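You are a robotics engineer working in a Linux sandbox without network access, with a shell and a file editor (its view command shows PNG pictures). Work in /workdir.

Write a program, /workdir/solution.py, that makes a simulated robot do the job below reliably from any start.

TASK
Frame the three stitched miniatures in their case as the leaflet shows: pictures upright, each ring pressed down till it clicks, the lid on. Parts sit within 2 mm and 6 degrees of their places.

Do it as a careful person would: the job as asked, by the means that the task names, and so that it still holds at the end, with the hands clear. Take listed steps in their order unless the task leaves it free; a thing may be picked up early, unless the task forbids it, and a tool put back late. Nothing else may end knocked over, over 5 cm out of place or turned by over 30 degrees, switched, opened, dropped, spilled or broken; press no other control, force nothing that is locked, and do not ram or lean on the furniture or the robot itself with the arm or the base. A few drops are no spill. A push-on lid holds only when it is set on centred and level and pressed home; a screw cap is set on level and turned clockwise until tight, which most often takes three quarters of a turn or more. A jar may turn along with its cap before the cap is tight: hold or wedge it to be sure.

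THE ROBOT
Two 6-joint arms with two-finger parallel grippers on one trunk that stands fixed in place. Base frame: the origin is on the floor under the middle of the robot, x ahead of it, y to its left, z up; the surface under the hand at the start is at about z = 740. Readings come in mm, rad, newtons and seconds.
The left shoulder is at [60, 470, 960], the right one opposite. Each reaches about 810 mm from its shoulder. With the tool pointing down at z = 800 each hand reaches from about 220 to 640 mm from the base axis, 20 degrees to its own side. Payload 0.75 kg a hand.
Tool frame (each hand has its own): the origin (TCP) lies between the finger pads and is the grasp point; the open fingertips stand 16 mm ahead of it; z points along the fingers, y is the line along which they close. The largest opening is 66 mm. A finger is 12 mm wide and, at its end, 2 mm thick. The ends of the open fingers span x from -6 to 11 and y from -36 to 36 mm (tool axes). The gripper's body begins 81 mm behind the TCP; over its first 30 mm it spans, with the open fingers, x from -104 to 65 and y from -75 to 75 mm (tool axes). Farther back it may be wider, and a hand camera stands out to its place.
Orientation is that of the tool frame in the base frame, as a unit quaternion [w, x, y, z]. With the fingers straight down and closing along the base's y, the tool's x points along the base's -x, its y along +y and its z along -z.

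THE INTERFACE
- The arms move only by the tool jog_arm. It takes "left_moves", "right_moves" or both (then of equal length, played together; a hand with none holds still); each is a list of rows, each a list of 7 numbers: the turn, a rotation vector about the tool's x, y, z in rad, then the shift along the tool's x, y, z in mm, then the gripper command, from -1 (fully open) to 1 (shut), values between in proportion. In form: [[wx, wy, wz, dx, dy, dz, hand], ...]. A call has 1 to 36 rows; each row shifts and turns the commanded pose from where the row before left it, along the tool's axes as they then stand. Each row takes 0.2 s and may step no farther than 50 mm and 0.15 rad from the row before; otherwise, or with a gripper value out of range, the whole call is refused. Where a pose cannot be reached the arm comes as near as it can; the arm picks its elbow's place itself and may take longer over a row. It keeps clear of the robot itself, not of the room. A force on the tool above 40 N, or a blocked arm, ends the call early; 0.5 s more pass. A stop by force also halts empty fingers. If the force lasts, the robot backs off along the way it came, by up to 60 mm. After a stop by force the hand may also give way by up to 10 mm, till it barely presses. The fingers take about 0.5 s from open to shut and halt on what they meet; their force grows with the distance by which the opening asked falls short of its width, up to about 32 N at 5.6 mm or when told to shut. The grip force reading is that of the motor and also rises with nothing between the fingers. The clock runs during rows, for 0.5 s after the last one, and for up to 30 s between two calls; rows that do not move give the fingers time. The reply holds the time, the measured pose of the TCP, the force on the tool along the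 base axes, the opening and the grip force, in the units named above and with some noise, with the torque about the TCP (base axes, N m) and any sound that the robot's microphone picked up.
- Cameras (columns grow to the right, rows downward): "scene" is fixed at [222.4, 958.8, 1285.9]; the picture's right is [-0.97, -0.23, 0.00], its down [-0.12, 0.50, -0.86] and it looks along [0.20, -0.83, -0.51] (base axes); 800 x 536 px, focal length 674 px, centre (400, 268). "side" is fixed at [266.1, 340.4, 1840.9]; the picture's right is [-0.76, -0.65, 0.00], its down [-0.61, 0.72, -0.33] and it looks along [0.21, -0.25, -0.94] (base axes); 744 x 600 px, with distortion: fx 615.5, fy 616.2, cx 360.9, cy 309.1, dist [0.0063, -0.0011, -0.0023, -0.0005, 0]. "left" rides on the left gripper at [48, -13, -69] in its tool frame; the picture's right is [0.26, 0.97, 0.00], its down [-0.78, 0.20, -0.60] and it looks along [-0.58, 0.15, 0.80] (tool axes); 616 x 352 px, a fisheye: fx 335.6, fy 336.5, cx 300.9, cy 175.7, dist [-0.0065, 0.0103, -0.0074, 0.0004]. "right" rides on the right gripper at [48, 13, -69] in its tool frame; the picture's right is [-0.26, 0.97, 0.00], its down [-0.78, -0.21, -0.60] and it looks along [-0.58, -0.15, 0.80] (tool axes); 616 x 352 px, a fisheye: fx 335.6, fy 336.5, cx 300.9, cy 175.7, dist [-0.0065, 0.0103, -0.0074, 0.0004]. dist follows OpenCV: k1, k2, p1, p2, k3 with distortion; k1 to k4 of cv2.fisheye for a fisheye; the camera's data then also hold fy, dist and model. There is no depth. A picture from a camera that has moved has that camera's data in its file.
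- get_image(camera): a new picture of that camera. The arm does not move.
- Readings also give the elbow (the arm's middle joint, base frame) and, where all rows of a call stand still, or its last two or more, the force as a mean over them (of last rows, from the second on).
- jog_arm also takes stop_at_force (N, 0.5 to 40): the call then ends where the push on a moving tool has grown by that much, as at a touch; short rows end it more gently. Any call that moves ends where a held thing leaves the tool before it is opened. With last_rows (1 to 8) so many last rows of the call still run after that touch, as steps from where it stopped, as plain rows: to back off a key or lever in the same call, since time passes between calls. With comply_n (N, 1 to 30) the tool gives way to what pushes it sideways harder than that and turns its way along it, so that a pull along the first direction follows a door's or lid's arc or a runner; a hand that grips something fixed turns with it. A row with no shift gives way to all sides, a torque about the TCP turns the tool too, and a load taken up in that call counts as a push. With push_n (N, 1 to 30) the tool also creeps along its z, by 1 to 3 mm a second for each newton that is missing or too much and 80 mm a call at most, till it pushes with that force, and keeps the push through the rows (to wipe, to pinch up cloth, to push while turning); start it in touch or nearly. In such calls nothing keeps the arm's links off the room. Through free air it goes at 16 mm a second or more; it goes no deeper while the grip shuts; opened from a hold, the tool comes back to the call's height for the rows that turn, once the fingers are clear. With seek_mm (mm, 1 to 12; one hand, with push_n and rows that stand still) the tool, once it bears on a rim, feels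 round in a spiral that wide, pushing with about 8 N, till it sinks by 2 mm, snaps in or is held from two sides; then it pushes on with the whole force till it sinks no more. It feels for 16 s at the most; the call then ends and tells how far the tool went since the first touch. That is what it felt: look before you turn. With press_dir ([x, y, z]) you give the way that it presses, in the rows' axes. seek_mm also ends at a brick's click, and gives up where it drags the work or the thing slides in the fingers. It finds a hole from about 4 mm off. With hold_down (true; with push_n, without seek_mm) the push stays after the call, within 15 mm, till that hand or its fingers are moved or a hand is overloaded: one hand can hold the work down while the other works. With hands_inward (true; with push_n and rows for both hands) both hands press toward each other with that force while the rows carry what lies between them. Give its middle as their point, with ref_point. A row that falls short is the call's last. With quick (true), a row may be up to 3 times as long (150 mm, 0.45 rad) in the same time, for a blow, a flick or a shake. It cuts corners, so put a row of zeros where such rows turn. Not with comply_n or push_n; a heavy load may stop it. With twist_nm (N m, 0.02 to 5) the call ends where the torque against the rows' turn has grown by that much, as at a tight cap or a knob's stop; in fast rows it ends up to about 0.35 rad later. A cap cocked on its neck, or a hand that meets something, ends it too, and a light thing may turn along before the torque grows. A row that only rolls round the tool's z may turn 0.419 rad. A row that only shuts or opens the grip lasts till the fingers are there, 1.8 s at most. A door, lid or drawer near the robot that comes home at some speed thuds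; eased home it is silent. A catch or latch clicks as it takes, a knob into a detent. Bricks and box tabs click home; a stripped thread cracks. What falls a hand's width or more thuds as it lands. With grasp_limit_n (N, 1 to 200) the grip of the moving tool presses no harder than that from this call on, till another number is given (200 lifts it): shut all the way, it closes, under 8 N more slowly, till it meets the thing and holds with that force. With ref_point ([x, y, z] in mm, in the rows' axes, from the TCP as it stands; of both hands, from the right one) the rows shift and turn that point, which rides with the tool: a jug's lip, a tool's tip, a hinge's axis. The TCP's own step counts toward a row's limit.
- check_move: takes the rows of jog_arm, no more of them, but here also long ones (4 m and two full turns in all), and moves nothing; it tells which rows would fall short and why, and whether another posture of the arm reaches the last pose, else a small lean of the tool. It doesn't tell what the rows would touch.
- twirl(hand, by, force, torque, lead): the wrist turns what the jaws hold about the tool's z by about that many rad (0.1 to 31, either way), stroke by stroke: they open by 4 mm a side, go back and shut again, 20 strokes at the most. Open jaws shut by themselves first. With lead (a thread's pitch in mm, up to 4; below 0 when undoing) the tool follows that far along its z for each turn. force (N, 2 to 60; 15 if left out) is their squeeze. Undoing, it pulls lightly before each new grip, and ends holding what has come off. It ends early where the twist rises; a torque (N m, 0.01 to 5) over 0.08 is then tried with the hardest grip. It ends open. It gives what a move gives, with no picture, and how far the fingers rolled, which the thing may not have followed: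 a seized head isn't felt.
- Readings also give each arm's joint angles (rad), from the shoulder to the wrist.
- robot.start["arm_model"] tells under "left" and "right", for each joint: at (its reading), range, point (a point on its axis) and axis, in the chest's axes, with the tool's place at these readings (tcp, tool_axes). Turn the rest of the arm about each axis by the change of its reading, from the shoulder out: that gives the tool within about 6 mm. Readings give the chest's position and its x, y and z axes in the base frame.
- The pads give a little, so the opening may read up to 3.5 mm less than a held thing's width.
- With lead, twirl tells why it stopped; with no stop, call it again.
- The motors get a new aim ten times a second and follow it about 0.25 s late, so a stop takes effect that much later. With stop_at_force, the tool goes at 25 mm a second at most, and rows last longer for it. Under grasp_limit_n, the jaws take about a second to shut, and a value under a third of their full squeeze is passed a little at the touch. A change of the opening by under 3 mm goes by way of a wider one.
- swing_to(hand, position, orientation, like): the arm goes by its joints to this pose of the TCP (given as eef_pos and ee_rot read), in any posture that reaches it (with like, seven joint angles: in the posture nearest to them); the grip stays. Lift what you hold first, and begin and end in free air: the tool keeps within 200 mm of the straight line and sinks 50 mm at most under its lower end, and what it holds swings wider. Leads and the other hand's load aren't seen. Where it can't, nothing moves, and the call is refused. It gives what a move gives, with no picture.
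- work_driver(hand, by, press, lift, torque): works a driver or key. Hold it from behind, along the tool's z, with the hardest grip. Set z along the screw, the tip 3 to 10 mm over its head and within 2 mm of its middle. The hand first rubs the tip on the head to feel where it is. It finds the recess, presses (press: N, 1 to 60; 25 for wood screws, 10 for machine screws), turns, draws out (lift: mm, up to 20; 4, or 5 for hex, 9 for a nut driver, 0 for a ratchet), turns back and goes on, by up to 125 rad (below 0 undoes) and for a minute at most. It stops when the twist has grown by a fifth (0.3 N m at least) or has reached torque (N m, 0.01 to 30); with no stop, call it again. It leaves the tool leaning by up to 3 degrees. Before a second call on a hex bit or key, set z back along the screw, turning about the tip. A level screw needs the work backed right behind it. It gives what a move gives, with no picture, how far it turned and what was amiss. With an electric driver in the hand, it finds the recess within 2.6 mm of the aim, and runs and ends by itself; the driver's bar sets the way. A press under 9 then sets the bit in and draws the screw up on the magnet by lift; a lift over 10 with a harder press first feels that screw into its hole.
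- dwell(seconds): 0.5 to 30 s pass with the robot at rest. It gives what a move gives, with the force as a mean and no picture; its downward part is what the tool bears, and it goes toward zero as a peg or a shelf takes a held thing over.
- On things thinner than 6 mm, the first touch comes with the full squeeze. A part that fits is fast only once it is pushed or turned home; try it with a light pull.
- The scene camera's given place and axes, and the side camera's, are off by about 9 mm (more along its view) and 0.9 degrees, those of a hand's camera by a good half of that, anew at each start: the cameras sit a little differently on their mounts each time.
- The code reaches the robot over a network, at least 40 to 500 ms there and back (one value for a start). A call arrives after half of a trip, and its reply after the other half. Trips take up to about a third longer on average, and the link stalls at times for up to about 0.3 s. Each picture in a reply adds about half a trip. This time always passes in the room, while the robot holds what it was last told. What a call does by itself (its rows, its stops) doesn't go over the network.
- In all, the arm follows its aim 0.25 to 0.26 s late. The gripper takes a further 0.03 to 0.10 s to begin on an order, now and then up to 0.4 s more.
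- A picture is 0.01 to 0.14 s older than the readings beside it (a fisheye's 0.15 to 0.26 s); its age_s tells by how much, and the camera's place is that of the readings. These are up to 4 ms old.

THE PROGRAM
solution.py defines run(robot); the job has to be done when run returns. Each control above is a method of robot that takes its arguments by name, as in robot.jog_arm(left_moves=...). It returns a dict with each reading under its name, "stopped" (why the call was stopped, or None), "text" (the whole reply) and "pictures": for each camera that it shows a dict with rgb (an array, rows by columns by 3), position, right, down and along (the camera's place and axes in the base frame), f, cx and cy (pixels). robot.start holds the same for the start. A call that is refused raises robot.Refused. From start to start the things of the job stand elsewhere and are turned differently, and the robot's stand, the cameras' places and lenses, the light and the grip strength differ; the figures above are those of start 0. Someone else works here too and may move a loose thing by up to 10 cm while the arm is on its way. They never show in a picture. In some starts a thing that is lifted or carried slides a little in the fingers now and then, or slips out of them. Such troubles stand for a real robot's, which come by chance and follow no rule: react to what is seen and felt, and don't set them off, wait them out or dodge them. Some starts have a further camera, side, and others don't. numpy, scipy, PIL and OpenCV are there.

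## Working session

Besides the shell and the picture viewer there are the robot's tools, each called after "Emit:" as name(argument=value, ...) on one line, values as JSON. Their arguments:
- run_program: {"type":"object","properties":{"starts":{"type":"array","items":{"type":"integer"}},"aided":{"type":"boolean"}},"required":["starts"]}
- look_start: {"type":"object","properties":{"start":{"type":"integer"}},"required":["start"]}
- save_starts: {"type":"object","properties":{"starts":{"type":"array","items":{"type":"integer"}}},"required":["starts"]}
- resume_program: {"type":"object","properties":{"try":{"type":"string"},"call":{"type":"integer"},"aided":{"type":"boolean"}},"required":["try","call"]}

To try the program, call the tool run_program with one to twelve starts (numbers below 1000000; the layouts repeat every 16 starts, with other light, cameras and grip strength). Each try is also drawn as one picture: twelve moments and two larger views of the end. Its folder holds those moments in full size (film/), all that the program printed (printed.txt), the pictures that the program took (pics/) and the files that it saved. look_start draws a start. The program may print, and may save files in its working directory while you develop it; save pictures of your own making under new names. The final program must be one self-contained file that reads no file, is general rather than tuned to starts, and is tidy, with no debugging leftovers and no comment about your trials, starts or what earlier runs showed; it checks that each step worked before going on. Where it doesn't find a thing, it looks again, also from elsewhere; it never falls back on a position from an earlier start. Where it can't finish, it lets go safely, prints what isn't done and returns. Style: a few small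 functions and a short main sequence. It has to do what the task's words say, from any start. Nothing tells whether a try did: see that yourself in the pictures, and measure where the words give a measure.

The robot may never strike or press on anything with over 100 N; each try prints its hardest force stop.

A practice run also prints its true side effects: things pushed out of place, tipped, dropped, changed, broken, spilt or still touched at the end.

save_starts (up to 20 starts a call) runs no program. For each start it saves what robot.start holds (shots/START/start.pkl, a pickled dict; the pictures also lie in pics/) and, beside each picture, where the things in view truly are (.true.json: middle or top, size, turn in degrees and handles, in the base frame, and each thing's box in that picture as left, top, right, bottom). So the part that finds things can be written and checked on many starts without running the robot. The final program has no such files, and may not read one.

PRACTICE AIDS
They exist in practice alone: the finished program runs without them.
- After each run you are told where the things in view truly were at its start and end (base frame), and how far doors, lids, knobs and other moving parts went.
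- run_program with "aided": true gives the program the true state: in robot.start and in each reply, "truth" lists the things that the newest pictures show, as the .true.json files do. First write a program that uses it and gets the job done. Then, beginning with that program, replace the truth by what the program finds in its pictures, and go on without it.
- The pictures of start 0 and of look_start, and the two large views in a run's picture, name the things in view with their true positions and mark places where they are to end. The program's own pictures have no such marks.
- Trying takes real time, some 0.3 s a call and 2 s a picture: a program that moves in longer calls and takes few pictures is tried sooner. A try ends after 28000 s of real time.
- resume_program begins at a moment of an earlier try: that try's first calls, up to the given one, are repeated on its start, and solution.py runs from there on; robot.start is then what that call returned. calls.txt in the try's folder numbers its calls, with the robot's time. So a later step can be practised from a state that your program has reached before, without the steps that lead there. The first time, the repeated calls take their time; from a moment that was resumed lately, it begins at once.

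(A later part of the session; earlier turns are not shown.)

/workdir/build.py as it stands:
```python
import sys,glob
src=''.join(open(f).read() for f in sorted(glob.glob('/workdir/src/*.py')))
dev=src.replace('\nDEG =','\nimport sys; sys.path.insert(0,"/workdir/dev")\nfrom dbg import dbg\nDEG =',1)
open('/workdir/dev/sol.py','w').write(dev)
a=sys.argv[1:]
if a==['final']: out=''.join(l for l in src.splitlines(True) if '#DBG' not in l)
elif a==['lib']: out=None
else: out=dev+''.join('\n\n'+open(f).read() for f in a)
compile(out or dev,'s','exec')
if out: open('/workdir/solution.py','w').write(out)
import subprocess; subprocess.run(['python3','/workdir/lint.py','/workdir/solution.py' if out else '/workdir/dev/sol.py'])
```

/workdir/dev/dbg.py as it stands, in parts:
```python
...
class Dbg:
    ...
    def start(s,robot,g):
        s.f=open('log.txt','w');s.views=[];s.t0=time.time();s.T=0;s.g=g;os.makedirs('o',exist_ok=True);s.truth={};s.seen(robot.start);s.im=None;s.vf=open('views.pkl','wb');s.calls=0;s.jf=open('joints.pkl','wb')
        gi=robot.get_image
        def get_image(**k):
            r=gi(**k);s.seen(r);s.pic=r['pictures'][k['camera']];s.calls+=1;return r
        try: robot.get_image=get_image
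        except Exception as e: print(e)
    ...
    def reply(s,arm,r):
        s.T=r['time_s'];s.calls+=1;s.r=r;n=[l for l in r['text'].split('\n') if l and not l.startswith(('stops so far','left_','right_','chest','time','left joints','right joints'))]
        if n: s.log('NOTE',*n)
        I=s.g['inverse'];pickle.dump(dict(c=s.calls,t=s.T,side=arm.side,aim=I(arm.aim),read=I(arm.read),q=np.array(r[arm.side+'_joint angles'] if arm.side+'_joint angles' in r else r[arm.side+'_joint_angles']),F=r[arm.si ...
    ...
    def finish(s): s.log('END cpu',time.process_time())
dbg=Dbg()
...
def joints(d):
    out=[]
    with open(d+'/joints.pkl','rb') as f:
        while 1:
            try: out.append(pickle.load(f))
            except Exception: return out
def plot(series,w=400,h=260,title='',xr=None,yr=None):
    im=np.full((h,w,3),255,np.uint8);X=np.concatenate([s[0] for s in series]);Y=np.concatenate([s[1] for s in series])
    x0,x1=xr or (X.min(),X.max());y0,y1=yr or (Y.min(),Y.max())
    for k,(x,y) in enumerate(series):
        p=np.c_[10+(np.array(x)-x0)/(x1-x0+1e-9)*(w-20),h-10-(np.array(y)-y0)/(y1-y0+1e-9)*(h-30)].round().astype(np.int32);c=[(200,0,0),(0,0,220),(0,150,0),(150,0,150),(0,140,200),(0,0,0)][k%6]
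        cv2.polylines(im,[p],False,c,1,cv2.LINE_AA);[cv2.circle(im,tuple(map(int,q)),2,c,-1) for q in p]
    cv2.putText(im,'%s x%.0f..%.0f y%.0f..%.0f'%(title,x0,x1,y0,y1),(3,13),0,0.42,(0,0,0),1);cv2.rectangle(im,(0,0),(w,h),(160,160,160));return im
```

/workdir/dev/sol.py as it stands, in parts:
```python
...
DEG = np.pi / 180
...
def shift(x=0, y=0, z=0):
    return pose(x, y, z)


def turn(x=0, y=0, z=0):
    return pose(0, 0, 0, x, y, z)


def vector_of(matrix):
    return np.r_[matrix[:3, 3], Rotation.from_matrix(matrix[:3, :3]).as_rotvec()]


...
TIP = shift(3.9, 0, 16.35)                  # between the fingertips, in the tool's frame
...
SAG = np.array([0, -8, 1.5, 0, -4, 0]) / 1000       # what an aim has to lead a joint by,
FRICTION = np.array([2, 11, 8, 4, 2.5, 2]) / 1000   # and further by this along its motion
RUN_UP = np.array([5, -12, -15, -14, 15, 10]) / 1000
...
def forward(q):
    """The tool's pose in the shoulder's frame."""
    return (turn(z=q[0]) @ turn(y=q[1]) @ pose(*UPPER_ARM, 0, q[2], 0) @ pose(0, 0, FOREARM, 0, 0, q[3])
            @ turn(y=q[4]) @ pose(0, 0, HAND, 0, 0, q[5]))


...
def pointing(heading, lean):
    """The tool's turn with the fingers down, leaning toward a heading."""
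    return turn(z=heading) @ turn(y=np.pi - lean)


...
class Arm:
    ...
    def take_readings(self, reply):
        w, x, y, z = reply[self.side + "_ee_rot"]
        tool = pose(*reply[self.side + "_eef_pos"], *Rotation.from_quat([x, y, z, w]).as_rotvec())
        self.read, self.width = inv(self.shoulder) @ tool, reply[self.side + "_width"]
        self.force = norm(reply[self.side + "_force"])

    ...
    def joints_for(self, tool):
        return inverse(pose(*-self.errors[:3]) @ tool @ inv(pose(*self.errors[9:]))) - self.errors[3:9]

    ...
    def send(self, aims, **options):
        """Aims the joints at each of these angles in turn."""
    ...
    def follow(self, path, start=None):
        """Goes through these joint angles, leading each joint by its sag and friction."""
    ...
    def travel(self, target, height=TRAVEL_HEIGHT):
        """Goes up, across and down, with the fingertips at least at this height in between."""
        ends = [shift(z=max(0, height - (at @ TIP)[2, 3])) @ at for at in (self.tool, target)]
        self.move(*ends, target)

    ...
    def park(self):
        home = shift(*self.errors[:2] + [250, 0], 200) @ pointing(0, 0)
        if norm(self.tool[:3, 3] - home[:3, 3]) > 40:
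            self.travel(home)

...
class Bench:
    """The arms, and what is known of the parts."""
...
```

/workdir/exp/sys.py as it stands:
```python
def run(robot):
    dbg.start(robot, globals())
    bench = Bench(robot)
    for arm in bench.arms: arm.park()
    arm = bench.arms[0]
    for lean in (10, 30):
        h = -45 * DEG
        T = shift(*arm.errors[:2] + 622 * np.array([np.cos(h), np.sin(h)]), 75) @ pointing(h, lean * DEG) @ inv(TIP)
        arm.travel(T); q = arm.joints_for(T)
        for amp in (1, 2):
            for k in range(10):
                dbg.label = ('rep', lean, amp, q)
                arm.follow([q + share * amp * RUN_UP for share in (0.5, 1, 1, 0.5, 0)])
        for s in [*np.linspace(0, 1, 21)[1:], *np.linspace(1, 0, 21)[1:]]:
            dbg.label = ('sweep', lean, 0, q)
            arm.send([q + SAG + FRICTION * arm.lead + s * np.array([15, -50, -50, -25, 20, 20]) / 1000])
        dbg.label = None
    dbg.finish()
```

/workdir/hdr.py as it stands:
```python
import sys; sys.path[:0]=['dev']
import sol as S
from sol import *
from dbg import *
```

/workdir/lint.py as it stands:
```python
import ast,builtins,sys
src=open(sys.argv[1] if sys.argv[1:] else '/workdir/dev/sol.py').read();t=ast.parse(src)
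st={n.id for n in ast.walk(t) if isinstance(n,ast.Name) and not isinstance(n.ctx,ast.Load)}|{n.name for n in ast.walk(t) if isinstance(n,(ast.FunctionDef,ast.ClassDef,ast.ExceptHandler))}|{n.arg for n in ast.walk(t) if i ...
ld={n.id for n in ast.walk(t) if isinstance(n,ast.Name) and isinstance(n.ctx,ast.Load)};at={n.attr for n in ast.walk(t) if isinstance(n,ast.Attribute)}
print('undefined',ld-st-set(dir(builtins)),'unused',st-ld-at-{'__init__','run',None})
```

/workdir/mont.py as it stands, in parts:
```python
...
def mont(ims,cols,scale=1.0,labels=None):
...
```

```bash
cd /workdir; cat > t.py <<'E'
from hdr import *
np.set_printoptions(precision=1)
ims=[]
for s in (9,5,2):
    J=joints(f'runs/015_start{s}')
    for lean in (10,30):
        for amp in (1,2):
            R=[j for j in J if j['tag'] and j['tag'][:3]==('rep',lean,amp)];q=R[0]['tag'][3]
            e=np.array([j['read']-q for j in R])*1000;e2=np.array([j['q'][[0,1,3,4,5,6]]-q for j in R])*1000
            p=np.array([(turn(z=45*DEG)@(forward(j['read'])-forward(q))@TIP)[:3,3] for j in R])
            print(s,lean,amp,'read',e.mean(0),e.std(0),'q',e2.mean(0),e2.std(0),'tip',p.mean(0),p.std(0))
        print(q.round(2).tolist())
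        R=[j for j in J if j['tag'] and j['tag'][:2]==('sweep',lean)]
        a=np.array([j['aim']-q for j in R])*1000;e=np.array([j['read']-q for j in R])*1000;e2=np.array([j['q'][[0,1,3,4,5,6]]-q for j in R])*1000
        ims+=[plot([(a[:,i],e2[:,i]),(a[:,i],e[:,i]),(a[[0,19],i],a[[0,19],i])],300,210,f'{s} L{lean} q{i}') for i in range(5)]
cv2.imwrite('v/a.png',mont(ims,5))
E
python3 t.py
```

```text
9 10 1 read [  2.5  14.8 -20.    2.4  11.7  -0.3] [ 1.3 10.  19.6  2.2 10.1  2.1] q [1568.2   15.4  -21.2   -2.1   12.8   -1.2] [ 1.6 10.8 21.   2.1 11.1  2.5] tip [ 0.1  2.1 -3. ] [1.2 0.7 1.8]
9 10 2 read [  1.5  16.6 -26.9   2.2  12.3   0.9] [ 2.   9.2 16.8  3.3  9.1  1.6] q [1569.2   17.4  -29.4   -2.    14.2   -1.9] [ 1.7  9.7 16.8  3.3  9.5  1. ] tip [ 1.4  1.4 -1.8] [0.9 1.2 1.1]
[-0.79, 1.04, 0.6, 0.0, 1.32, -0.0]
9 30 1 read [ 2.2 -0.8 10.   6.6 -7.2 -2.2] [1.9 3.9 6.7 2.9 4.4 5.2] q [1569.2   -0.4    9.4   -6.6   -5.6    1.6] [2.2 4.  6.8 3.4 4.3 5.2] tip [-1.7  2.2 -2.5] [1.1 1.  1.2]
9 30 2 read [ 1.1 -5.3 11.8  5.1 -7.6 -2.4] [2.7 3.2 6.7 5.3 6.5 6.7] q [1569.6   -5.1   11.3   -4.8   -6.1    1.3] [2.7 3.  6.4 4.7 6.2 6.2] tip [-1.6  1.3 -0.4] [0.8 1.5 1.3]
[-0.79, 0.74, 1.27, -0.0, 0.6, -0.0]
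5 10 1 read [  2.7  14.8 -16.2   8.7   8.2   2.5] [ 0.7  4.  12.   1.   7.2  3. ] q [1568.8   15.8  -19.2   -9.2   10.1   -2.7] [ 0.9  3.4 10.2  0.4  6.2  2.5] tip [ 0.   3.5 -4.1] [0.9 0.4 2.3]
5 10 2 read [  1.1  18.7 -24.1   9.8  11.5  -0.2] [1.  5.7 8.7 1.7 5.4 2.3] q [1569.7   19.3  -25.4   -9.5   12.8   -0.5] [0.9 6.  9.4 0.9 4.8 1.9] tip [ 0.6  2.8 -4. ] [0.7 0.5 2.1]
[-0.79, 1.04, 0.6, 0.0, 1.32, -0.0]
5 30 1 read [ 2.7 -3.1 11.  13.1 -8.6 -4.6] [1.4 2.7 3.3 3.6 3.  3.8] q [1568.2   -2.6   10.4  -13.    -7.4    3.7] [1.8 2.8 2.9 3.4 1.6 4.2] tip [-1.5  3.3 -1.3] [0.4 0.9 1. ]
5 30 2 read [ 1.5 -4.7 12.5 14.6 -9.4 -5.3] [1.2 2.  6.  3.9 4.9 3.3] q [1569.2   -4.1   11.2  -13.7   -7.7    3.2] [1.  2.  6.  3.9 5.8 2.7] tip [-1.6  2.7 -0.8] [0.9 0.6 0.9]
[-0.79, 0.74, 1.27, -0.0, 0.6, -0.0]
2 10 1 read [  1.5  11.  -20.4  -2.4   9.8   0.1] [1.2 3.9 7.2 2.6 4.9 4.4] q [1569.3   11.8  -22.3    2.4   11.7   -0.8] [1.  4.3 7.8 2.4 5.3 4.4] tip [ 1.2  0.5 -0.4] [0.5 0.5 1.7]
2 10 2 read [  2.1   9.5 -19.3  -5.1   9.4   1.3] [1.  5.4 5.4 3.  3.2 1.8] q [1568.7   10.9  -21.8    5.1   11.2   -2. ] [1.1 5.7 5.6 2.3 3.6 1.1] tip [1.2 0.3 0.2] [0.6 0.3 2.4]
[-0.79, 1.04, 0.6, 0.0, 1.32, -0.0]
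2 30 1 read [  1.8  -6.2  11.4  -3.8 -10.1   1.3] [0.8 1.2 2.3 4.2 3.2 4.2] q [1569.5   -5.8   10.5    3.5   -8.4   -2.1] [0.3 1.3 1.8 3.3 2.7 3.3] tip [-0.9  0.7  0.6] [0.4 0.1 0.8]
2 30 2 read [ 2.7 -9.8 12.8 -8.5 -8.1  5.4] [1.8 0.9 2.2 4.7 2.8 5.3] q [1567.9   -9.1   11.5    8.6   -6.5   -6.4] [2.2 0.5 2.3 4.3 2.8 4.3] tip [-1.2  0.6  2.2] [0.4 0.6 0.3]
[-0.79, 0.74, 1.27, -0.0, 0.6, -0.0]
```

View /workdir/v/a.png

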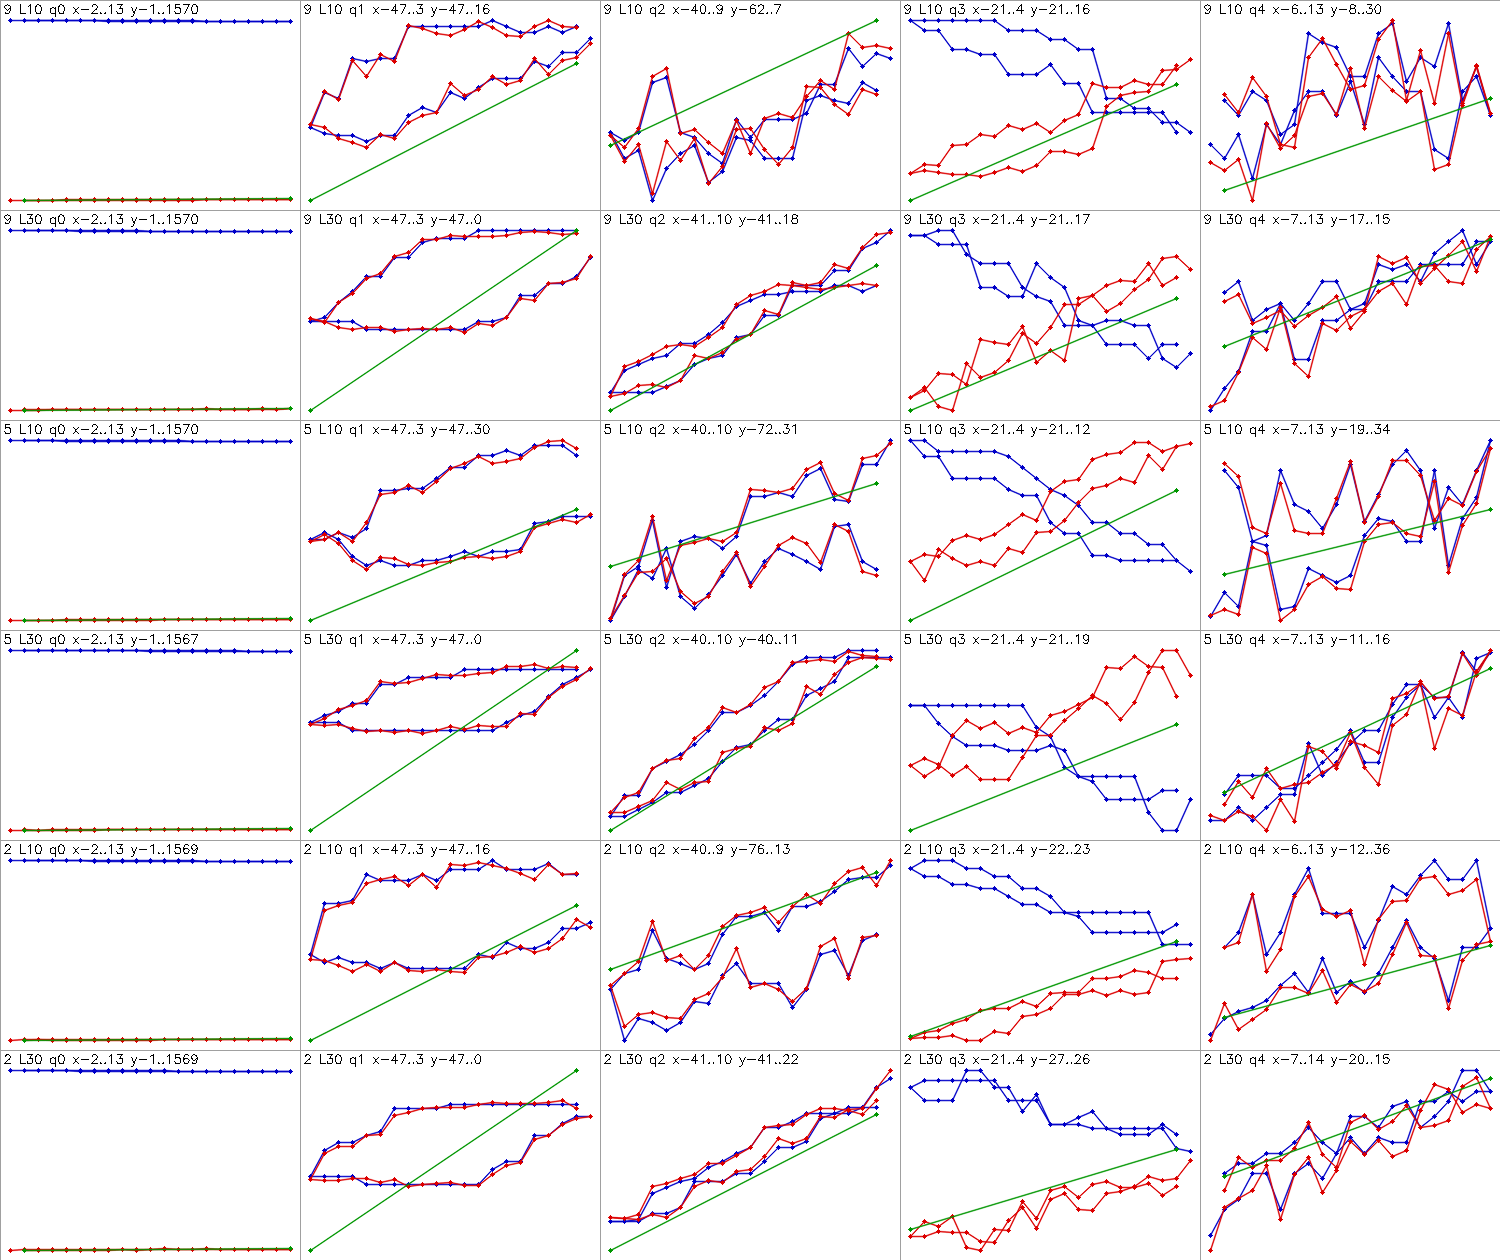

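```bash
cd /workdir; cat > exp/sys.py <<'E'
def run(robot):
    dbg.start(robot, globals())
    bench = Bench(robot)
    for arm in bench.arms: arm.park()
    arm = bench.arms[0]
    h = -45 * DEG
    T = shift(*arm.errors[:2] + 615 * np.array([np.cos(h), np.sin(h)]), 75) @ pointing(h, 10 * DEG) @ inv(TIP)
    arm.travel(T); q = arm.joints_for(T)
    Z = [0, 0, 0, 0, 0, 0, -1]
    def many(name, n, f):
        for k in range(n):
            dbg.label = (name, q); r = f(k); arm.take_readings(r); dbg.reply(arm, r)
    many('dwell', 15, lambda k: robot.dwell(seconds=0.5))
    many('zero1', 50, lambda k: robot.jog_arm(left_moves=[Z]))
    many('zero12', 20, lambda k: robot.jog_arm(left_moves=[Z] * 12))
    many('tiny1', 50, lambda k: robot.jog_arm(left_moves=[[0, 0, 0, 0, 0, 0.02 * (-1) ** k, -1]]))
    many('mm1', 30, lambda k: robot.jog_arm(left_moves=[[0, 0, 0, 0, 0, 1 * (-1) ** k, -1]]))
    many('other', 15, lambda k: robot.jog_arm(right_moves=[[0, 0, 0, 0, 0, 1 * (-1) ** k, -1]]))
    many('stopf', 20, lambda k: robot.jog_arm(left_moves=[[0, 0, 0, 0, 0, 1 * (-1) ** k, -1]], stop_at_force=40))
    many('comply', 20, lambda k: robot.jog_arm(left_moves=[[0, 0, 0, 0, 0, 1 * (-1) ** k, -1]], comply_n=30))
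    r = dbg.r
    many('swing', 15, lambda k: robot.swing_to(hand='left', position=list(r['left_eef_pos']), orientation=list(r['left_ee_rot']), like=list(r['left_joint angles'])))
    dbg.finish()
E
python3 build.py exp/sys.py
```

```text
undefined set() unused {'tilt_of'}
```

Emit:
run_program(starts=[9], aided=true)

```text
start 9: the program ran to its end; ended at 278 s after 238 calls; force stops 0; side effects: none; picture: runs/016_start9/film.png
truly, at the start (base frame, mm): oval frame back middle [590.0, 342.0, 753.0], turned 101.0 degrees; posy miniature middle [398.0, 197.0, 755.0], turned -116.0 degrees; square frame back middle [361.0, 366.0, 750.0], turned 170.0 degrees; sampler miniature middle [586.0, -32.0, 755.0], turned 142.0 degrees; round frame back middle [400.0, 22.0, 753.0], turned -102.0 degrees; moon miniature middle [568.0, 474.0, 746.0], turned 126.0 degrees; case lid middle [596.0, -308.0, 773.0], turned 89.0 degrees; oval frame ring middle [389.0, -56.0, 753.0], turned 7.0 degrees; square frame ring middle [597.0, 78.0, 753.0], turned 173.0 degrees; round frame ring middle [465.0, -325.0, 753.0], turned 117.0 degrees; miniature case middle [500.0, 30.0, 758.0], turned -90.0 degrees; teal project board middle [540.0, 30.0, 747.0], turned -90.0 degrees
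truly, at the end (base frame, mm): oval frame back middle [590.0, 342.0, 753.0], turned 101.0 degrees; posy miniature middle [398.0, 197.0, 755.0], turned -116.0 degrees; square frame back middle [361.0, 366.0, 750.0], turned 170.0 degrees; sampler miniature middle [586.0, -32.0, 755.0], turned 142.0 degrees; round frame back middle [400.0, 22.0, 753.0], turned -102.0 degrees; moon miniature middle [568.0, 474.0, 746.0], turned 126.0 degrees; case lid middle [596.0, -308.0, 773.0], turned 89.0 degrees; oval frame ring middle [389.0, -56.0, 753.0], turned 7.0 degrees; square frame ring middle [597.0, 78.0, 753.0], turned 173.0 degrees; round frame ring middle [465.0, -325.0, 753.0], turned 117.0 degrees; miniature case middle [500.0, 30.0, 758.0], turned -90.0 degrees; teal project board middle [540.0, 30.0, 747.0], turned -90.0 degrees; miniature set leaflet middle [827.0, -15.0, 873.0], turned -91.0 degrees
```

```bash
cd /workdir; cat > t.py <<'E'
from hdr import *
np.set_printoptions(precision=2)
ims=[]
J=[j for j in joints(f'runs/016_start9') if j['tag']]
for n in dict.fromkeys(j['tag'][0] for j in J):
    R=[j for j in J if j['tag'][0]==n];q=R[0]['tag'][1]
    p=np.array([(turn(z=45*DEG)@(forward(j['read'])-forward(q))@TIP)[:3,3] for j in R]);t=np.array([j['t'] for j in R]);d=p-p.mean(0)
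    o=np.array([vector_of(inv(forward(q))@forward(j['read']))[3:] for j in R])*1000
    print(n,'dt',np.diff(t).mean().round(2),'std',p.std(0),'ac',(d[1:]*d[:-1]).mean(0)/d.var(0),'rot',o.std(0))
    ims.append(plot([(t,d[:,i]) for i in range(3)],500,240,n,yr=(-3,3)))
cv2.imwrite('v/a.png',mont(ims,3))
E
python3 t.py; grep NOTE runs/016_start9/log.txt | cut -c1-200 | head -5
```

```text
dwell dt 1.21 std [0.16 0.04 0.26] ac [ 0.76 -0.03  0.84] rot [0.19 0.46 0.02]
zero1 dt 0.93 std [0.12 0.12 0.73] ac [0.91 0.95 0.96] rot [0.37 0.9  0.03]
zero12 dt 3.12 std [0.03 0.05 0.23] ac [0.71 0.84 0.85] rot [0. 0. 0.]
tiny1 dt 0.93 std [0.03 0.03 0.04] ac [0.81 0.9  0.94] rot [0. 0. 0.]
mm1 dt 0.92 std [0.76 0.05 1.42] ac [0.77 0.73 0.7 ] rot [0.45 2.47 0.68]
other dt 0.92 std [0.11 0.06 0.18] ac [0.82 0.62 0.72] rot [0. 0. 0.]
stopf dt 0.93 std [0.72 0.09 1.03] ac [0.87 0.52 0.86] rot [0.47 3.3  0.04]
comply dt 0.93 std [0.03 0.05 0.11] ac [0.74 0.84 0.84] rot [0.37 0.9  0.03]
swing dt 0.93 std [0.55 0.04 1.07] ac [0.8  0.14 0.85] rot [0.42 2.53 0.04]
```

View /workdir/v/a.png

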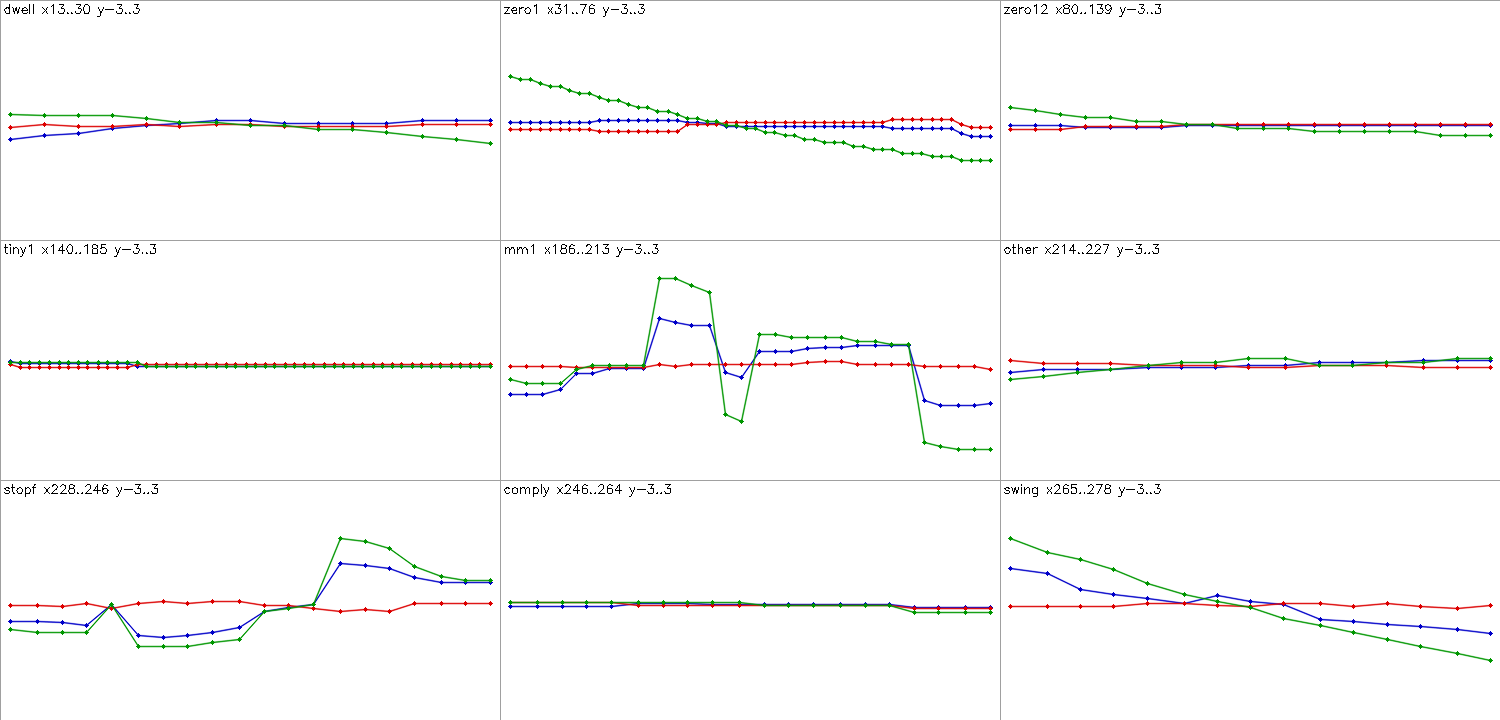

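```bash
cd /workdir; cat > exp/sys.py <<'E'
def run(robot):
    dbg.start(robot, globals())
    bench = Bench(robot)
    for arm in bench.arms: arm.park()
    arm = bench.arms[0]; send = arm.send
    for lean in (10, 30):
        h = -45 * DEG
        T = shift(*arm.errors[:2] + 622 * np.array([np.cos(h), np.sin(h)]), 75) @ pointing(h, lean * DEG) @ inv(TIP)
        arm.send = send
        arm.travel(T); q = arm.joints_for(T)
        arm.send = partial(send, comply_n=30)
        for amp in (1, 2):
            for k in range(8):
                dbg.label = ('rep', lean, amp, q)
                arm.follow([q + share * amp * RUN_UP for share in (0.5, 1, 1, 0.5, 0)])
        for s in [*np.linspace(0, 1, 26)[1:], *np.linspace(1, 0, 26)[1:]]:
            dbg.label = ('sweep', lean, 0, q)
            arm.send([q + SAG + FRICTION * arm.lead + s * np.array([15, -60, -40, -25, 20, 20]) / 1000])
        dbg.label = None
    dbg.finish()
E
python3 build.py exp/sys.py; cat > t.py <<'E'
from hdr import *
np.set_printoptions(precision=1)
ims=[]
for s in (9,5,2):
    J=joints(f'runs/017_start{s}')
    for lean in (10,30):
        for amp in (1,2):
            R=[j for j in J if j['tag'] and j['tag'][:3]==('rep',lean,amp)];q=R[0]['tag'][3]
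            e=np.array([j['read']-q for j in R])*1000
            p=np.array([(turn(z=45*DEG)@(forward(j['read'])-forward(q))@TIP)[:3,3] for j in R])
            print(s,lean,amp,'read',e.mean(0),e.std(0),'tip',p.mean(0),p.std(0).round(2).tolist(),np.diff([j['t'] for j in R]).mean().round(1))
        R=[j for j in J if j['tag'] and j['tag'][:2]==('sweep',lean)]
        a=np.array([j['aim']-q for j in R])*1000;e=np.array([j['read']-q for j in R])*1000
        ims+=[plot([(a[:,i],e[:,i]),(a[[0,24],i],a[[0,24],i])],260,190,f'{s} L{lean} q{i}') for i in range(6)]
cv2.imwrite('v/a.png',mont(ims,6))
E
```

```text
undefined set() unused {'tilt_of'}
```

Emit:
run_program(starts=[9,5,2], aided=true)

```text
start 9: the program ran to its end; ended at 169 s after 136 calls; force stops 0; side effects: none; picture: runs/017_start9/film.png
truly, at the start (base frame, mm): oval frame back middle [590.0, 342.0, 753.0], turned 101.0 degrees; posy miniature middle [398.0, 197.0, 755.0], turned -116.0 degrees; square frame back middle [361.0, 366.0, 750.0], turned 170.0 degrees; sampler miniature middle [586.0, -32.0, 755.0], turned 142.0 degrees; round frame back middle [400.0, 22.0, 753.0], turned -102.0 degrees; moon miniature middle [568.0, 474.0, 746.0], turned 126.0 degrees; case lid middle [596.0, -308.0, 773.0], turned 89.0 degrees; oval frame ring middle [389.0, -56.0, 753.0], turned 7.0 degrees; square frame ring middle [597.0, 78.0, 753.0], turned 173.0 degrees; round frame ring middle [465.0, -325.0, 753.0], turned 117.0 degrees; miniature case middle [500.0, 30.0, 758.0], turned -90.0 degrees; teal project board middle [540.0, 30.0, 747.0], turned -90.0 degrees
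truly, at the end (base frame, mm): oval frame back middle [590.0, 342.0, 753.0], turned 101.0 degrees; posy miniature middle [398.0, 197.0, 755.0], turned -116.0 degrees; square frame back middle [361.0, 366.0, 750.0], turned 170.0 degrees; sampler miniature middle [586.0, -32.0, 755.0], turned 142.0 degrees; round frame back middle [400.0, 22.0, 753.0], turned -102.0 degrees; moon miniature middle [568.0, 474.0, 746.0], turned 126.0 degrees; case lid middle [596.0, -308.0, 773.0], turned 89.0 degrees; oval frame ring middle [389.0, -56.0, 753.0], turned 7.0 degrees; square frame ring middle [597.0, 78.0, 753.0], turned 173.0 degrees; round frame ring middle [465.0, -325.0, 753.0], turned 117.0 degrees; miniature case middle [500.0, 30.0, 758.0], turned -90.0 degrees; teal project board middle [540.0, 30.0, 747.0], turned -90.0 degrees; miniature set leaflet middle [827.0, -15.0, 873.0], turned -91.0 degrees

start 5: the program ran to its end; ended at 169 s after 136 calls; force stops 0; side effects: none; picture: runs/017_start5/film.png
truly, at the start (base frame, mm): oval frame back middle [373.0, 312.0, 752.0], turned 174.0 degrees; posy miniature middle [591.0, 10.0, 755.0], turned -144.0 degrees; square frame back middle [631.0, 354.0, 753.0], turned -14.0 degrees; sampler miniature middle [649.0, 280.0, 755.0], turned -104.0 degrees; round frame back middle [473.0, 299.0, 753.0], turned 143.0 degrees; moon miniature middle [538.0, 429.0, 753.0], turned 116.0 degrees; case lid middle [570.0, -225.0, 773.0], turned -90.0 degrees; oval frame ring middle [666.0, -126.0, 753.0], turned -105.0 degrees; square frame ring middle [371.0, -50.0, 752.0], turned 149.0 degrees; round frame ring middle [464.0, -379.0, 749.0], turned 30.0 degrees; miniature case middle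 [500.0, 30.0, 758.0], turned -90.0 degrees; teal project board middle [540.0, 30.0, 747.0], turned -90.0 degrees
truly, at the end (base frame, mm): oval frame back middle [373.0, 312.0, 752.0], turned 174.0 degrees; posy miniature middle [591.0, 10.0, 755.0], turned -144.0 degrees; square frame back middle [631.0, 354.0, 753.0], turned -14.0 degrees; sampler miniature middle [649.0, 280.0, 755.0], turned -104.0 degrees; round frame back middle [473.0, 299.0, 753.0], turned 143.0 degrees; moon miniature middle [538.0, 429.0, 753.0], turned 116.0 degrees; case lid middle [570.0, -225.0, 773.0], turned -90.0 degrees; oval frame ring middle [666.0, -126.0, 753.0], turned -105.0 degrees; square frame ring middle [371.0, -50.0, 752.0], turned 149.0 degrees; round frame ring middle [464.0, -379.0, 749.0], turned 30.0 degrees; miniature case middle [500.0, 30.0, 758.0], turned -90.0 degrees; teal project board middle [540.0, 30.0, 747.0], turned -90.0 degrees; miniature set leaflet middle [829.0, 22.0, 873.0], turned -90.0 degrees

start 2: the program ran to its end; ended at 180 s after 136 calls; force stops 0; side effects: none; picture: runs/017_start2/film.png
truly, at the start (base frame, mm): oval frame back middle [591.0, 75.0, 753.0], turned 127.0 degrees; posy miniature middle [584.0, -167.0, 755.0], turned 16.0 degrees; square frame back middle [382.0, -10.0, 753.0], turned -3.0 degrees; sampler miniature middle [405.0, -144.0, 755.0], turned 109.0 degrees; round frame back middle [526.0, 293.0, 749.0], turned 43.0 degrees; moon miniature middle [415.0, 155.0, 755.0], turned 68.0 degrees; case lid middle [574.0, -409.0, 773.0], turned 88.0 degrees; oval frame ring middle [430.0, -523.0, 750.0], turned -53.0 degrees; square frame ring middle [369.0, -278.0, 751.0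], turned 21.0 degrees; round frame ring middle [475.0, -442.0, 753.0], turned 9.0 degrees; miniature case middle [500.0, -120.0, 758.0], turned -90.0 degrees; teal project board middle [540.0, -120.0, 747.0], turned -90.0 degrees
truly, at the end (base frame, mm): oval frame back middle [591.0, 75.0, 753.0], turned 127.0 degrees; posy miniature middle [584.0, -167.0, 755.0], turned 16.0 degrees; square frame back middle [382.0, -10.0, 753.0], turned -3.0 degrees; sampler miniature middle [405.0, -144.0, 755.0], turned 109.0 degrees; round frame back middle [526.0, 293.0, 749.0], turned 43.0 degrees; moon miniature middle [415.0, 155.0, 755.0], turned 68.0 degrees; case lid middle [574.0, -409.0, 773.0], turned 88.0 degrees; oval frame ring middle [430.0, -523.0, 750.0], turned -53.0 degrees; square frame ring middle [369.0, -278.0, 751.0], turned 21.0 degrees; round frame ring middle [475.0, -442.0, 753.0], turned 9.0 degrees; miniature case middle [500.0, -120.0, 758.0], turned -90.0 degrees; teal project board middle [540.0, -120.0, 747.0], turned -90.0 degrees; miniature set leaflet middle [820.0, -111.0, 873.0], turned -91.0 degrees
```

```bash
cd /workdir; python3 t.py; grep NOTE runs/017_start9/log.txt | cut -c1-250 | head -4
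```

```text
9 10 1 read [  1.9  10.5 -17.    3.   12.2   1.3] [1.  2.9 4.5 2.6 3.9 2.8] tip [-0.1  1.8 -1.3] [0.3, 0.25, 1.46] 1.9
9 10 2 read [  1.3   9.2 -17.7   0.3  10.6  -0.2] [ 0.8  4.1 10.   1.8  7.1  1.3] tip [ 0.6  0.9 -0.2] [0.58, 0.26, 1.35] 1.9
9 30 1 read [ 0.5 -4.4  1.6  4.9  4.1 -2. ] [0.4 1.3 2.2 2.4 2.5 4.2] tip [-0.7  0.9  1.7] [0.28, 0.35, 0.61] 1.9
9 30 2 read [ 0.9 -5.2  2.   2.5  3.8 -0.3] [1.1 1.5 2.9 3.2 2.9 4.4] tip [-0.6  0.8  2.1] [0.34, 0.54, 0.39] 1.9
5 10 1 read [ 2.9  6.8 -5.2 10.8  3.5 -0.4] [1.2 2.2 6.  2.2 4.7 1.6] tip [-0.5  4.1 -2.6] [0.69, 0.47, 2.66] 2.0
5 10 2 read [ 2.1  6.3 -8.6  9.7  5.1  1.5] [0.8 3.  4.3 2.  2.3 1.6] tip [ 0.1  3.4 -1.2] [0.53, 0.14, 1.64] 1.9
5 30 1 read [ 3.3 -2.   7.6 15.1 -4.8 -6.3] [0.6 0.9 2.7 4.6 3.1 3.8] tip [-1.2  3.9 -1.1] [0.35, 0.44, 0.87] 1.9
5 30 2 read [ 3.3 -3.8  7.2 14.2 -4.7 -6.1] [1.9 1.1 3.1 6.7 4.  5.8] tip [-0.9  3.8  0.2] [0.37, 0.47, 0.51] 1.9
2 10 1 read [  0.3   5.9 -10.4  -2.3   3.2  -2.9] [1.1 2.2 7.6 2.6 5.6 3.2] tip [ 1.  -0.3 -0.3] [0.38, 0.4, 1.05] 2.0
2 10 2 read [ -0.8   8.3 -14.1  -3.7   4.5  -1. ] [1.2 4.4 9.  2.5 6.  2.1] tip [ 1.2 -1.3 -0.6] [0.45, 0.47, 1.43] 2.0
2 30 1 read [-2.  -1.4  3.3  2.2 -5.6 -6.9] [1.1 0.9 2.9 6.1 4.  5.9] tip [ 0.2 -1.   0.2] [0.45, 0.19, 0.64] 2.0
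2 30 2 read [-2.  -2.3 -0.9 -1.3 -0.2 -3. ] [1.5 1.1 3.2 5.2 3.3 5.6] tip [ 0.6 -1.4  1.8] [0.34, 0.49, 0.51] 2.0
```

View /workdir/v/a.png

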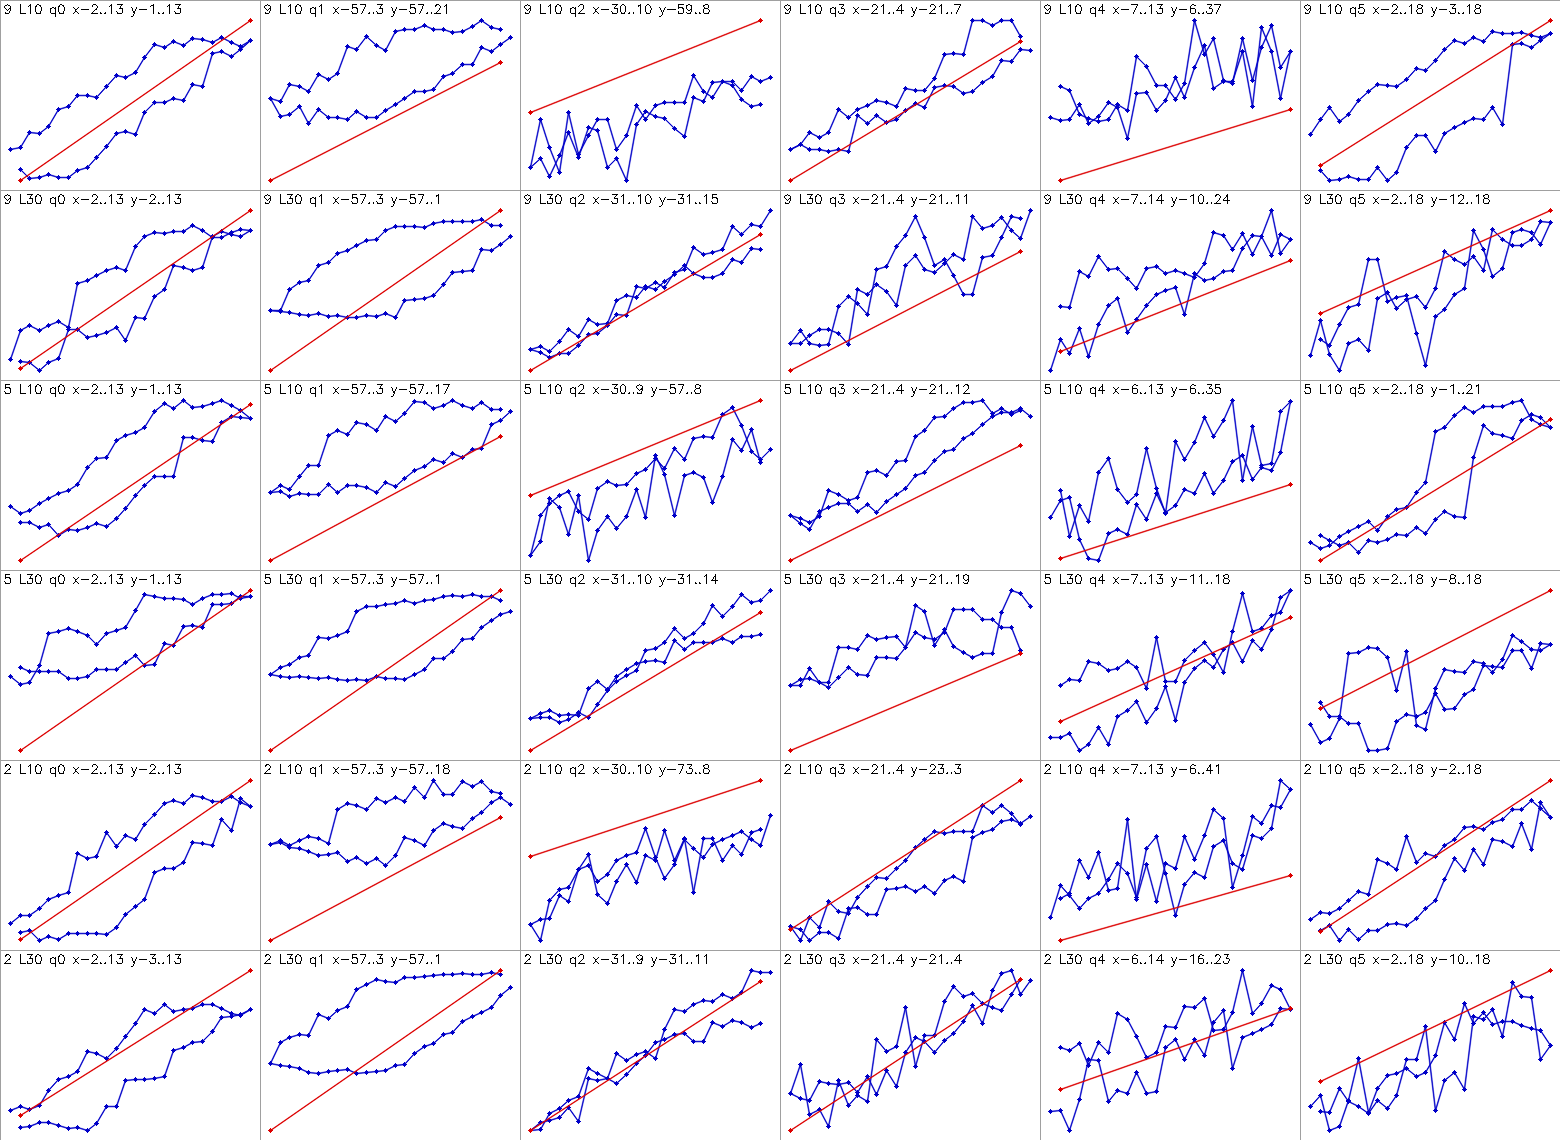

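```bash
cd /workdir; cat > exp/sys.py <<'E'
def run(robot):
    dbg.start(robot, globals())
    bench = Bench(robot)
    for arm in bench.arms: arm.park()
    arm = bench.arms[0]; send = arm.send
    for lean, n, opt in ((10, 6, {}), (30, 3, {}), (30, 18, {}), (30, 6, dict(comply_n=30))):
        h = -45 * DEG
        T = shift(*arm.errors[:2] + 622 * np.array([np.cos(h), np.sin(h)]), 75) @ pointing(h, lean * DEG) @ inv(TIP)
        arm.travel(T); q = arm.joints_for(T)
        arm.follow([q + share * RUN_UP for share in (0.5, 1, 1, 0.5, 0)]); last = 0
        for s in [*np.linspace(0, 1, 26)[1:], *np.linspace(1, 0, 26)[1:]]:
            dbg.label = (f'L{lean} n{n} {len(opt)}', q)
            arm.send([q + SAG + FRICTION * arm.lead + u * np.array([15, -60, -40, -25, 20, 20]) / 1000 for u in np.linspace(last, s, n + 1)[1:]], **opt); last = s
        dbg.label = None
    dbg.finish()
E
python3 build.py exp/sys.py; cat > t.py <<'E'
from hdr import *
ims=[]
for s in (9,):
    J=[j for j in joints(f'runs/018_start{s}') if j['tag']]
    for n in dict.fromkeys(j['tag'][0] for j in J):
        R=[j for j in J if j['tag'][0]==n];q=R[0]['tag'][1]
        a=np.array([j['aim']-q for j in R])*1000;e=np.array([j['read']-q for j in R])*1000
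        ims+=[plot([(a[:,i],e[:,i]),(a[[0,24],i],a[[0,24],i])],260,190,f'{n} q{i}') for i in range(6)]
cv2.imwrite('v/a.png',mont(ims,6))
E
```

```text
undefined set() unused {'tilt_of'}
```

Emit:
run_program(starts=[9], aided=true)

```text
start 9: the program ran to its end; ended at 502 s after 210 calls; force stops 0; side effects: none; picture: runs/018_start9/film.png
truly, at the start (base frame, mm): oval frame back middle [590.0, 342.0, 753.0], turned 101.0 degrees; posy miniature middle [398.0, 197.0, 755.0], turned -116.0 degrees; square frame back middle [361.0, 366.0, 750.0], turned 170.0 degrees; sampler miniature middle [586.0, -32.0, 755.0], turned 142.0 degrees; round frame back middle [400.0, 22.0, 753.0], turned -102.0 degrees; moon miniature middle [568.0, 474.0, 746.0], turned 126.0 degrees; case lid middle [596.0, -308.0, 773.0], turned 89.0 degrees; oval frame ring middle [389.0, -56.0, 753.0], turned 7.0 degrees; square frame ring middle [597.0, 78.0, 753.0], turned 173.0 degrees; round frame ring middle [465.0, -325.0, 753.0], turned 117.0 degrees; miniature case middle [500.0, 30.0, 758.0], turned -90.0 degrees; teal project board middle [540.0, 30.0, 747.0], turned -90.0 degrees
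truly, at the end (base frame, mm): oval frame back middle [590.0, 342.0, 753.0], turned 101.0 degrees; posy miniature middle [398.0, 197.0, 755.0], turned -116.0 degrees; square frame back middle [361.0, 366.0, 750.0], turned 170.0 degrees; sampler miniature middle [586.0, -32.0, 755.0], turned 142.0 degrees; round frame back middle [400.0, 22.0, 753.0], turned -102.0 degrees; moon miniature middle [568.0, 474.0, 746.0], turned 126.0 degrees; case lid middle [596.0, -308.0, 773.0], turned 89.0 degrees; oval frame ring middle [389.0, -56.0, 753.0], turned 7.0 degrees; square frame ring middle [597.0, 78.0, 753.0], turned 173.0 degrees; round frame ring middle [465.0, -325.0, 753.0], turned 117.0 degrees; miniature case middle [500.0, 30.0, 758.0], turned -90.0 degrees; teal project board middle [540.0, 30.0, 747.0], turned -90.0 degrees; miniature set leaflet middle [827.0, -15.0, 873.0], turned -91.0 degrees
```

```bash
cd /workdir; python3 t.py
```

```text
(no output)
```

View /workdir/v/a.png

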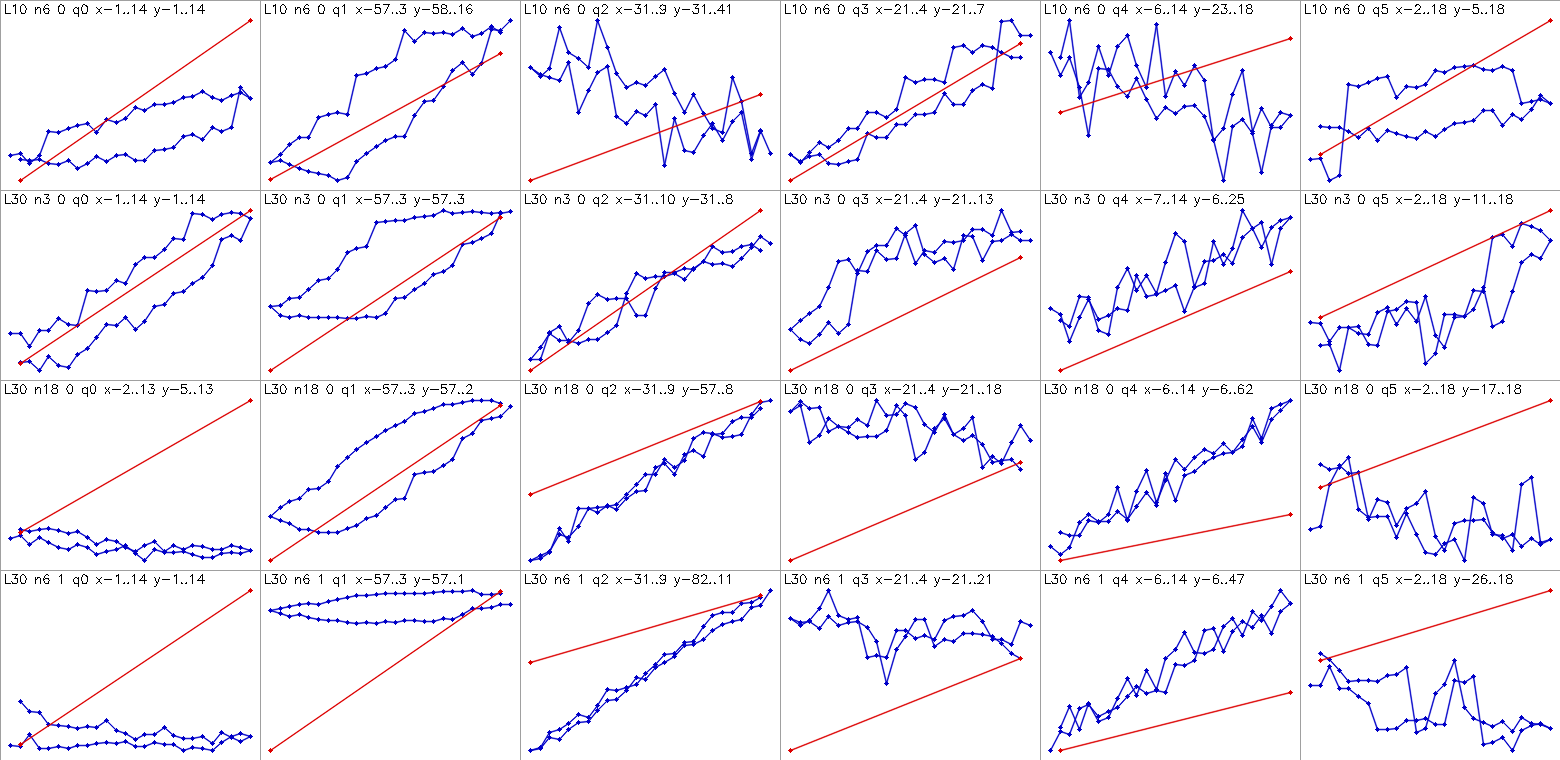

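```bash
cd /workdir; cat > t.py <<'E'
from hdr import *
J=[j for j in joints(f'runs/018_start9') if j['tag']]
for n in dict.fromkeys(j['tag'][0] for j in J):
    R=[j for j in J if j['tag'][0]==n];k=int(n.split()[1][1:])
    a=vector_of(inv(forward(R[0]['aim']))@forward(R[24]['aim']))/24/k;b=vector_of(inv(forward(R[12]['read']))@forward(R[24]['read']))/12/k
    c=-vector_of(inv(forward(R[37]['read']))@forward(R[49]['read']))/12/k
    np.set_printoptions(precision=3);f=[1,1,1,1000,1000,1000];print(n,a*f,b*f,c*f)
E
python3 t.py
```

```text
L10 n6 0 [-0.124  0.032 -0.32   0.138 -0.535  0.001] [-0.08   0.012 -0.274  0.166 -0.464 -0.055] [-0.081 -0.01  -0.298  0.176 -0.462  0.057]
L30 n3 0 [-0.497  0.089 -0.492  0.085 -1.069 -0.169] [-0.467  0.121 -0.49   0.173 -1.1   -0.227] [-0.458  0.093 -0.461 -0.12  -1.025 -0.246]
L30 n18 0 [-0.083  0.015 -0.082  0.014 -0.178 -0.028] [-0.093  0.    -0.098  0.004 -0.166  0.004] [-0.101 -0.004 -0.1    0.013 -0.158  0.023]
L30 n6 1 [-0.248  0.044 -0.246  0.043 -0.535 -0.085] [-0.263  0.011 -0.158 -0.04  -0.492 -0.09 ] [-0.26  -0.004 -0.144  0.023 -0.436 -0.172]
```

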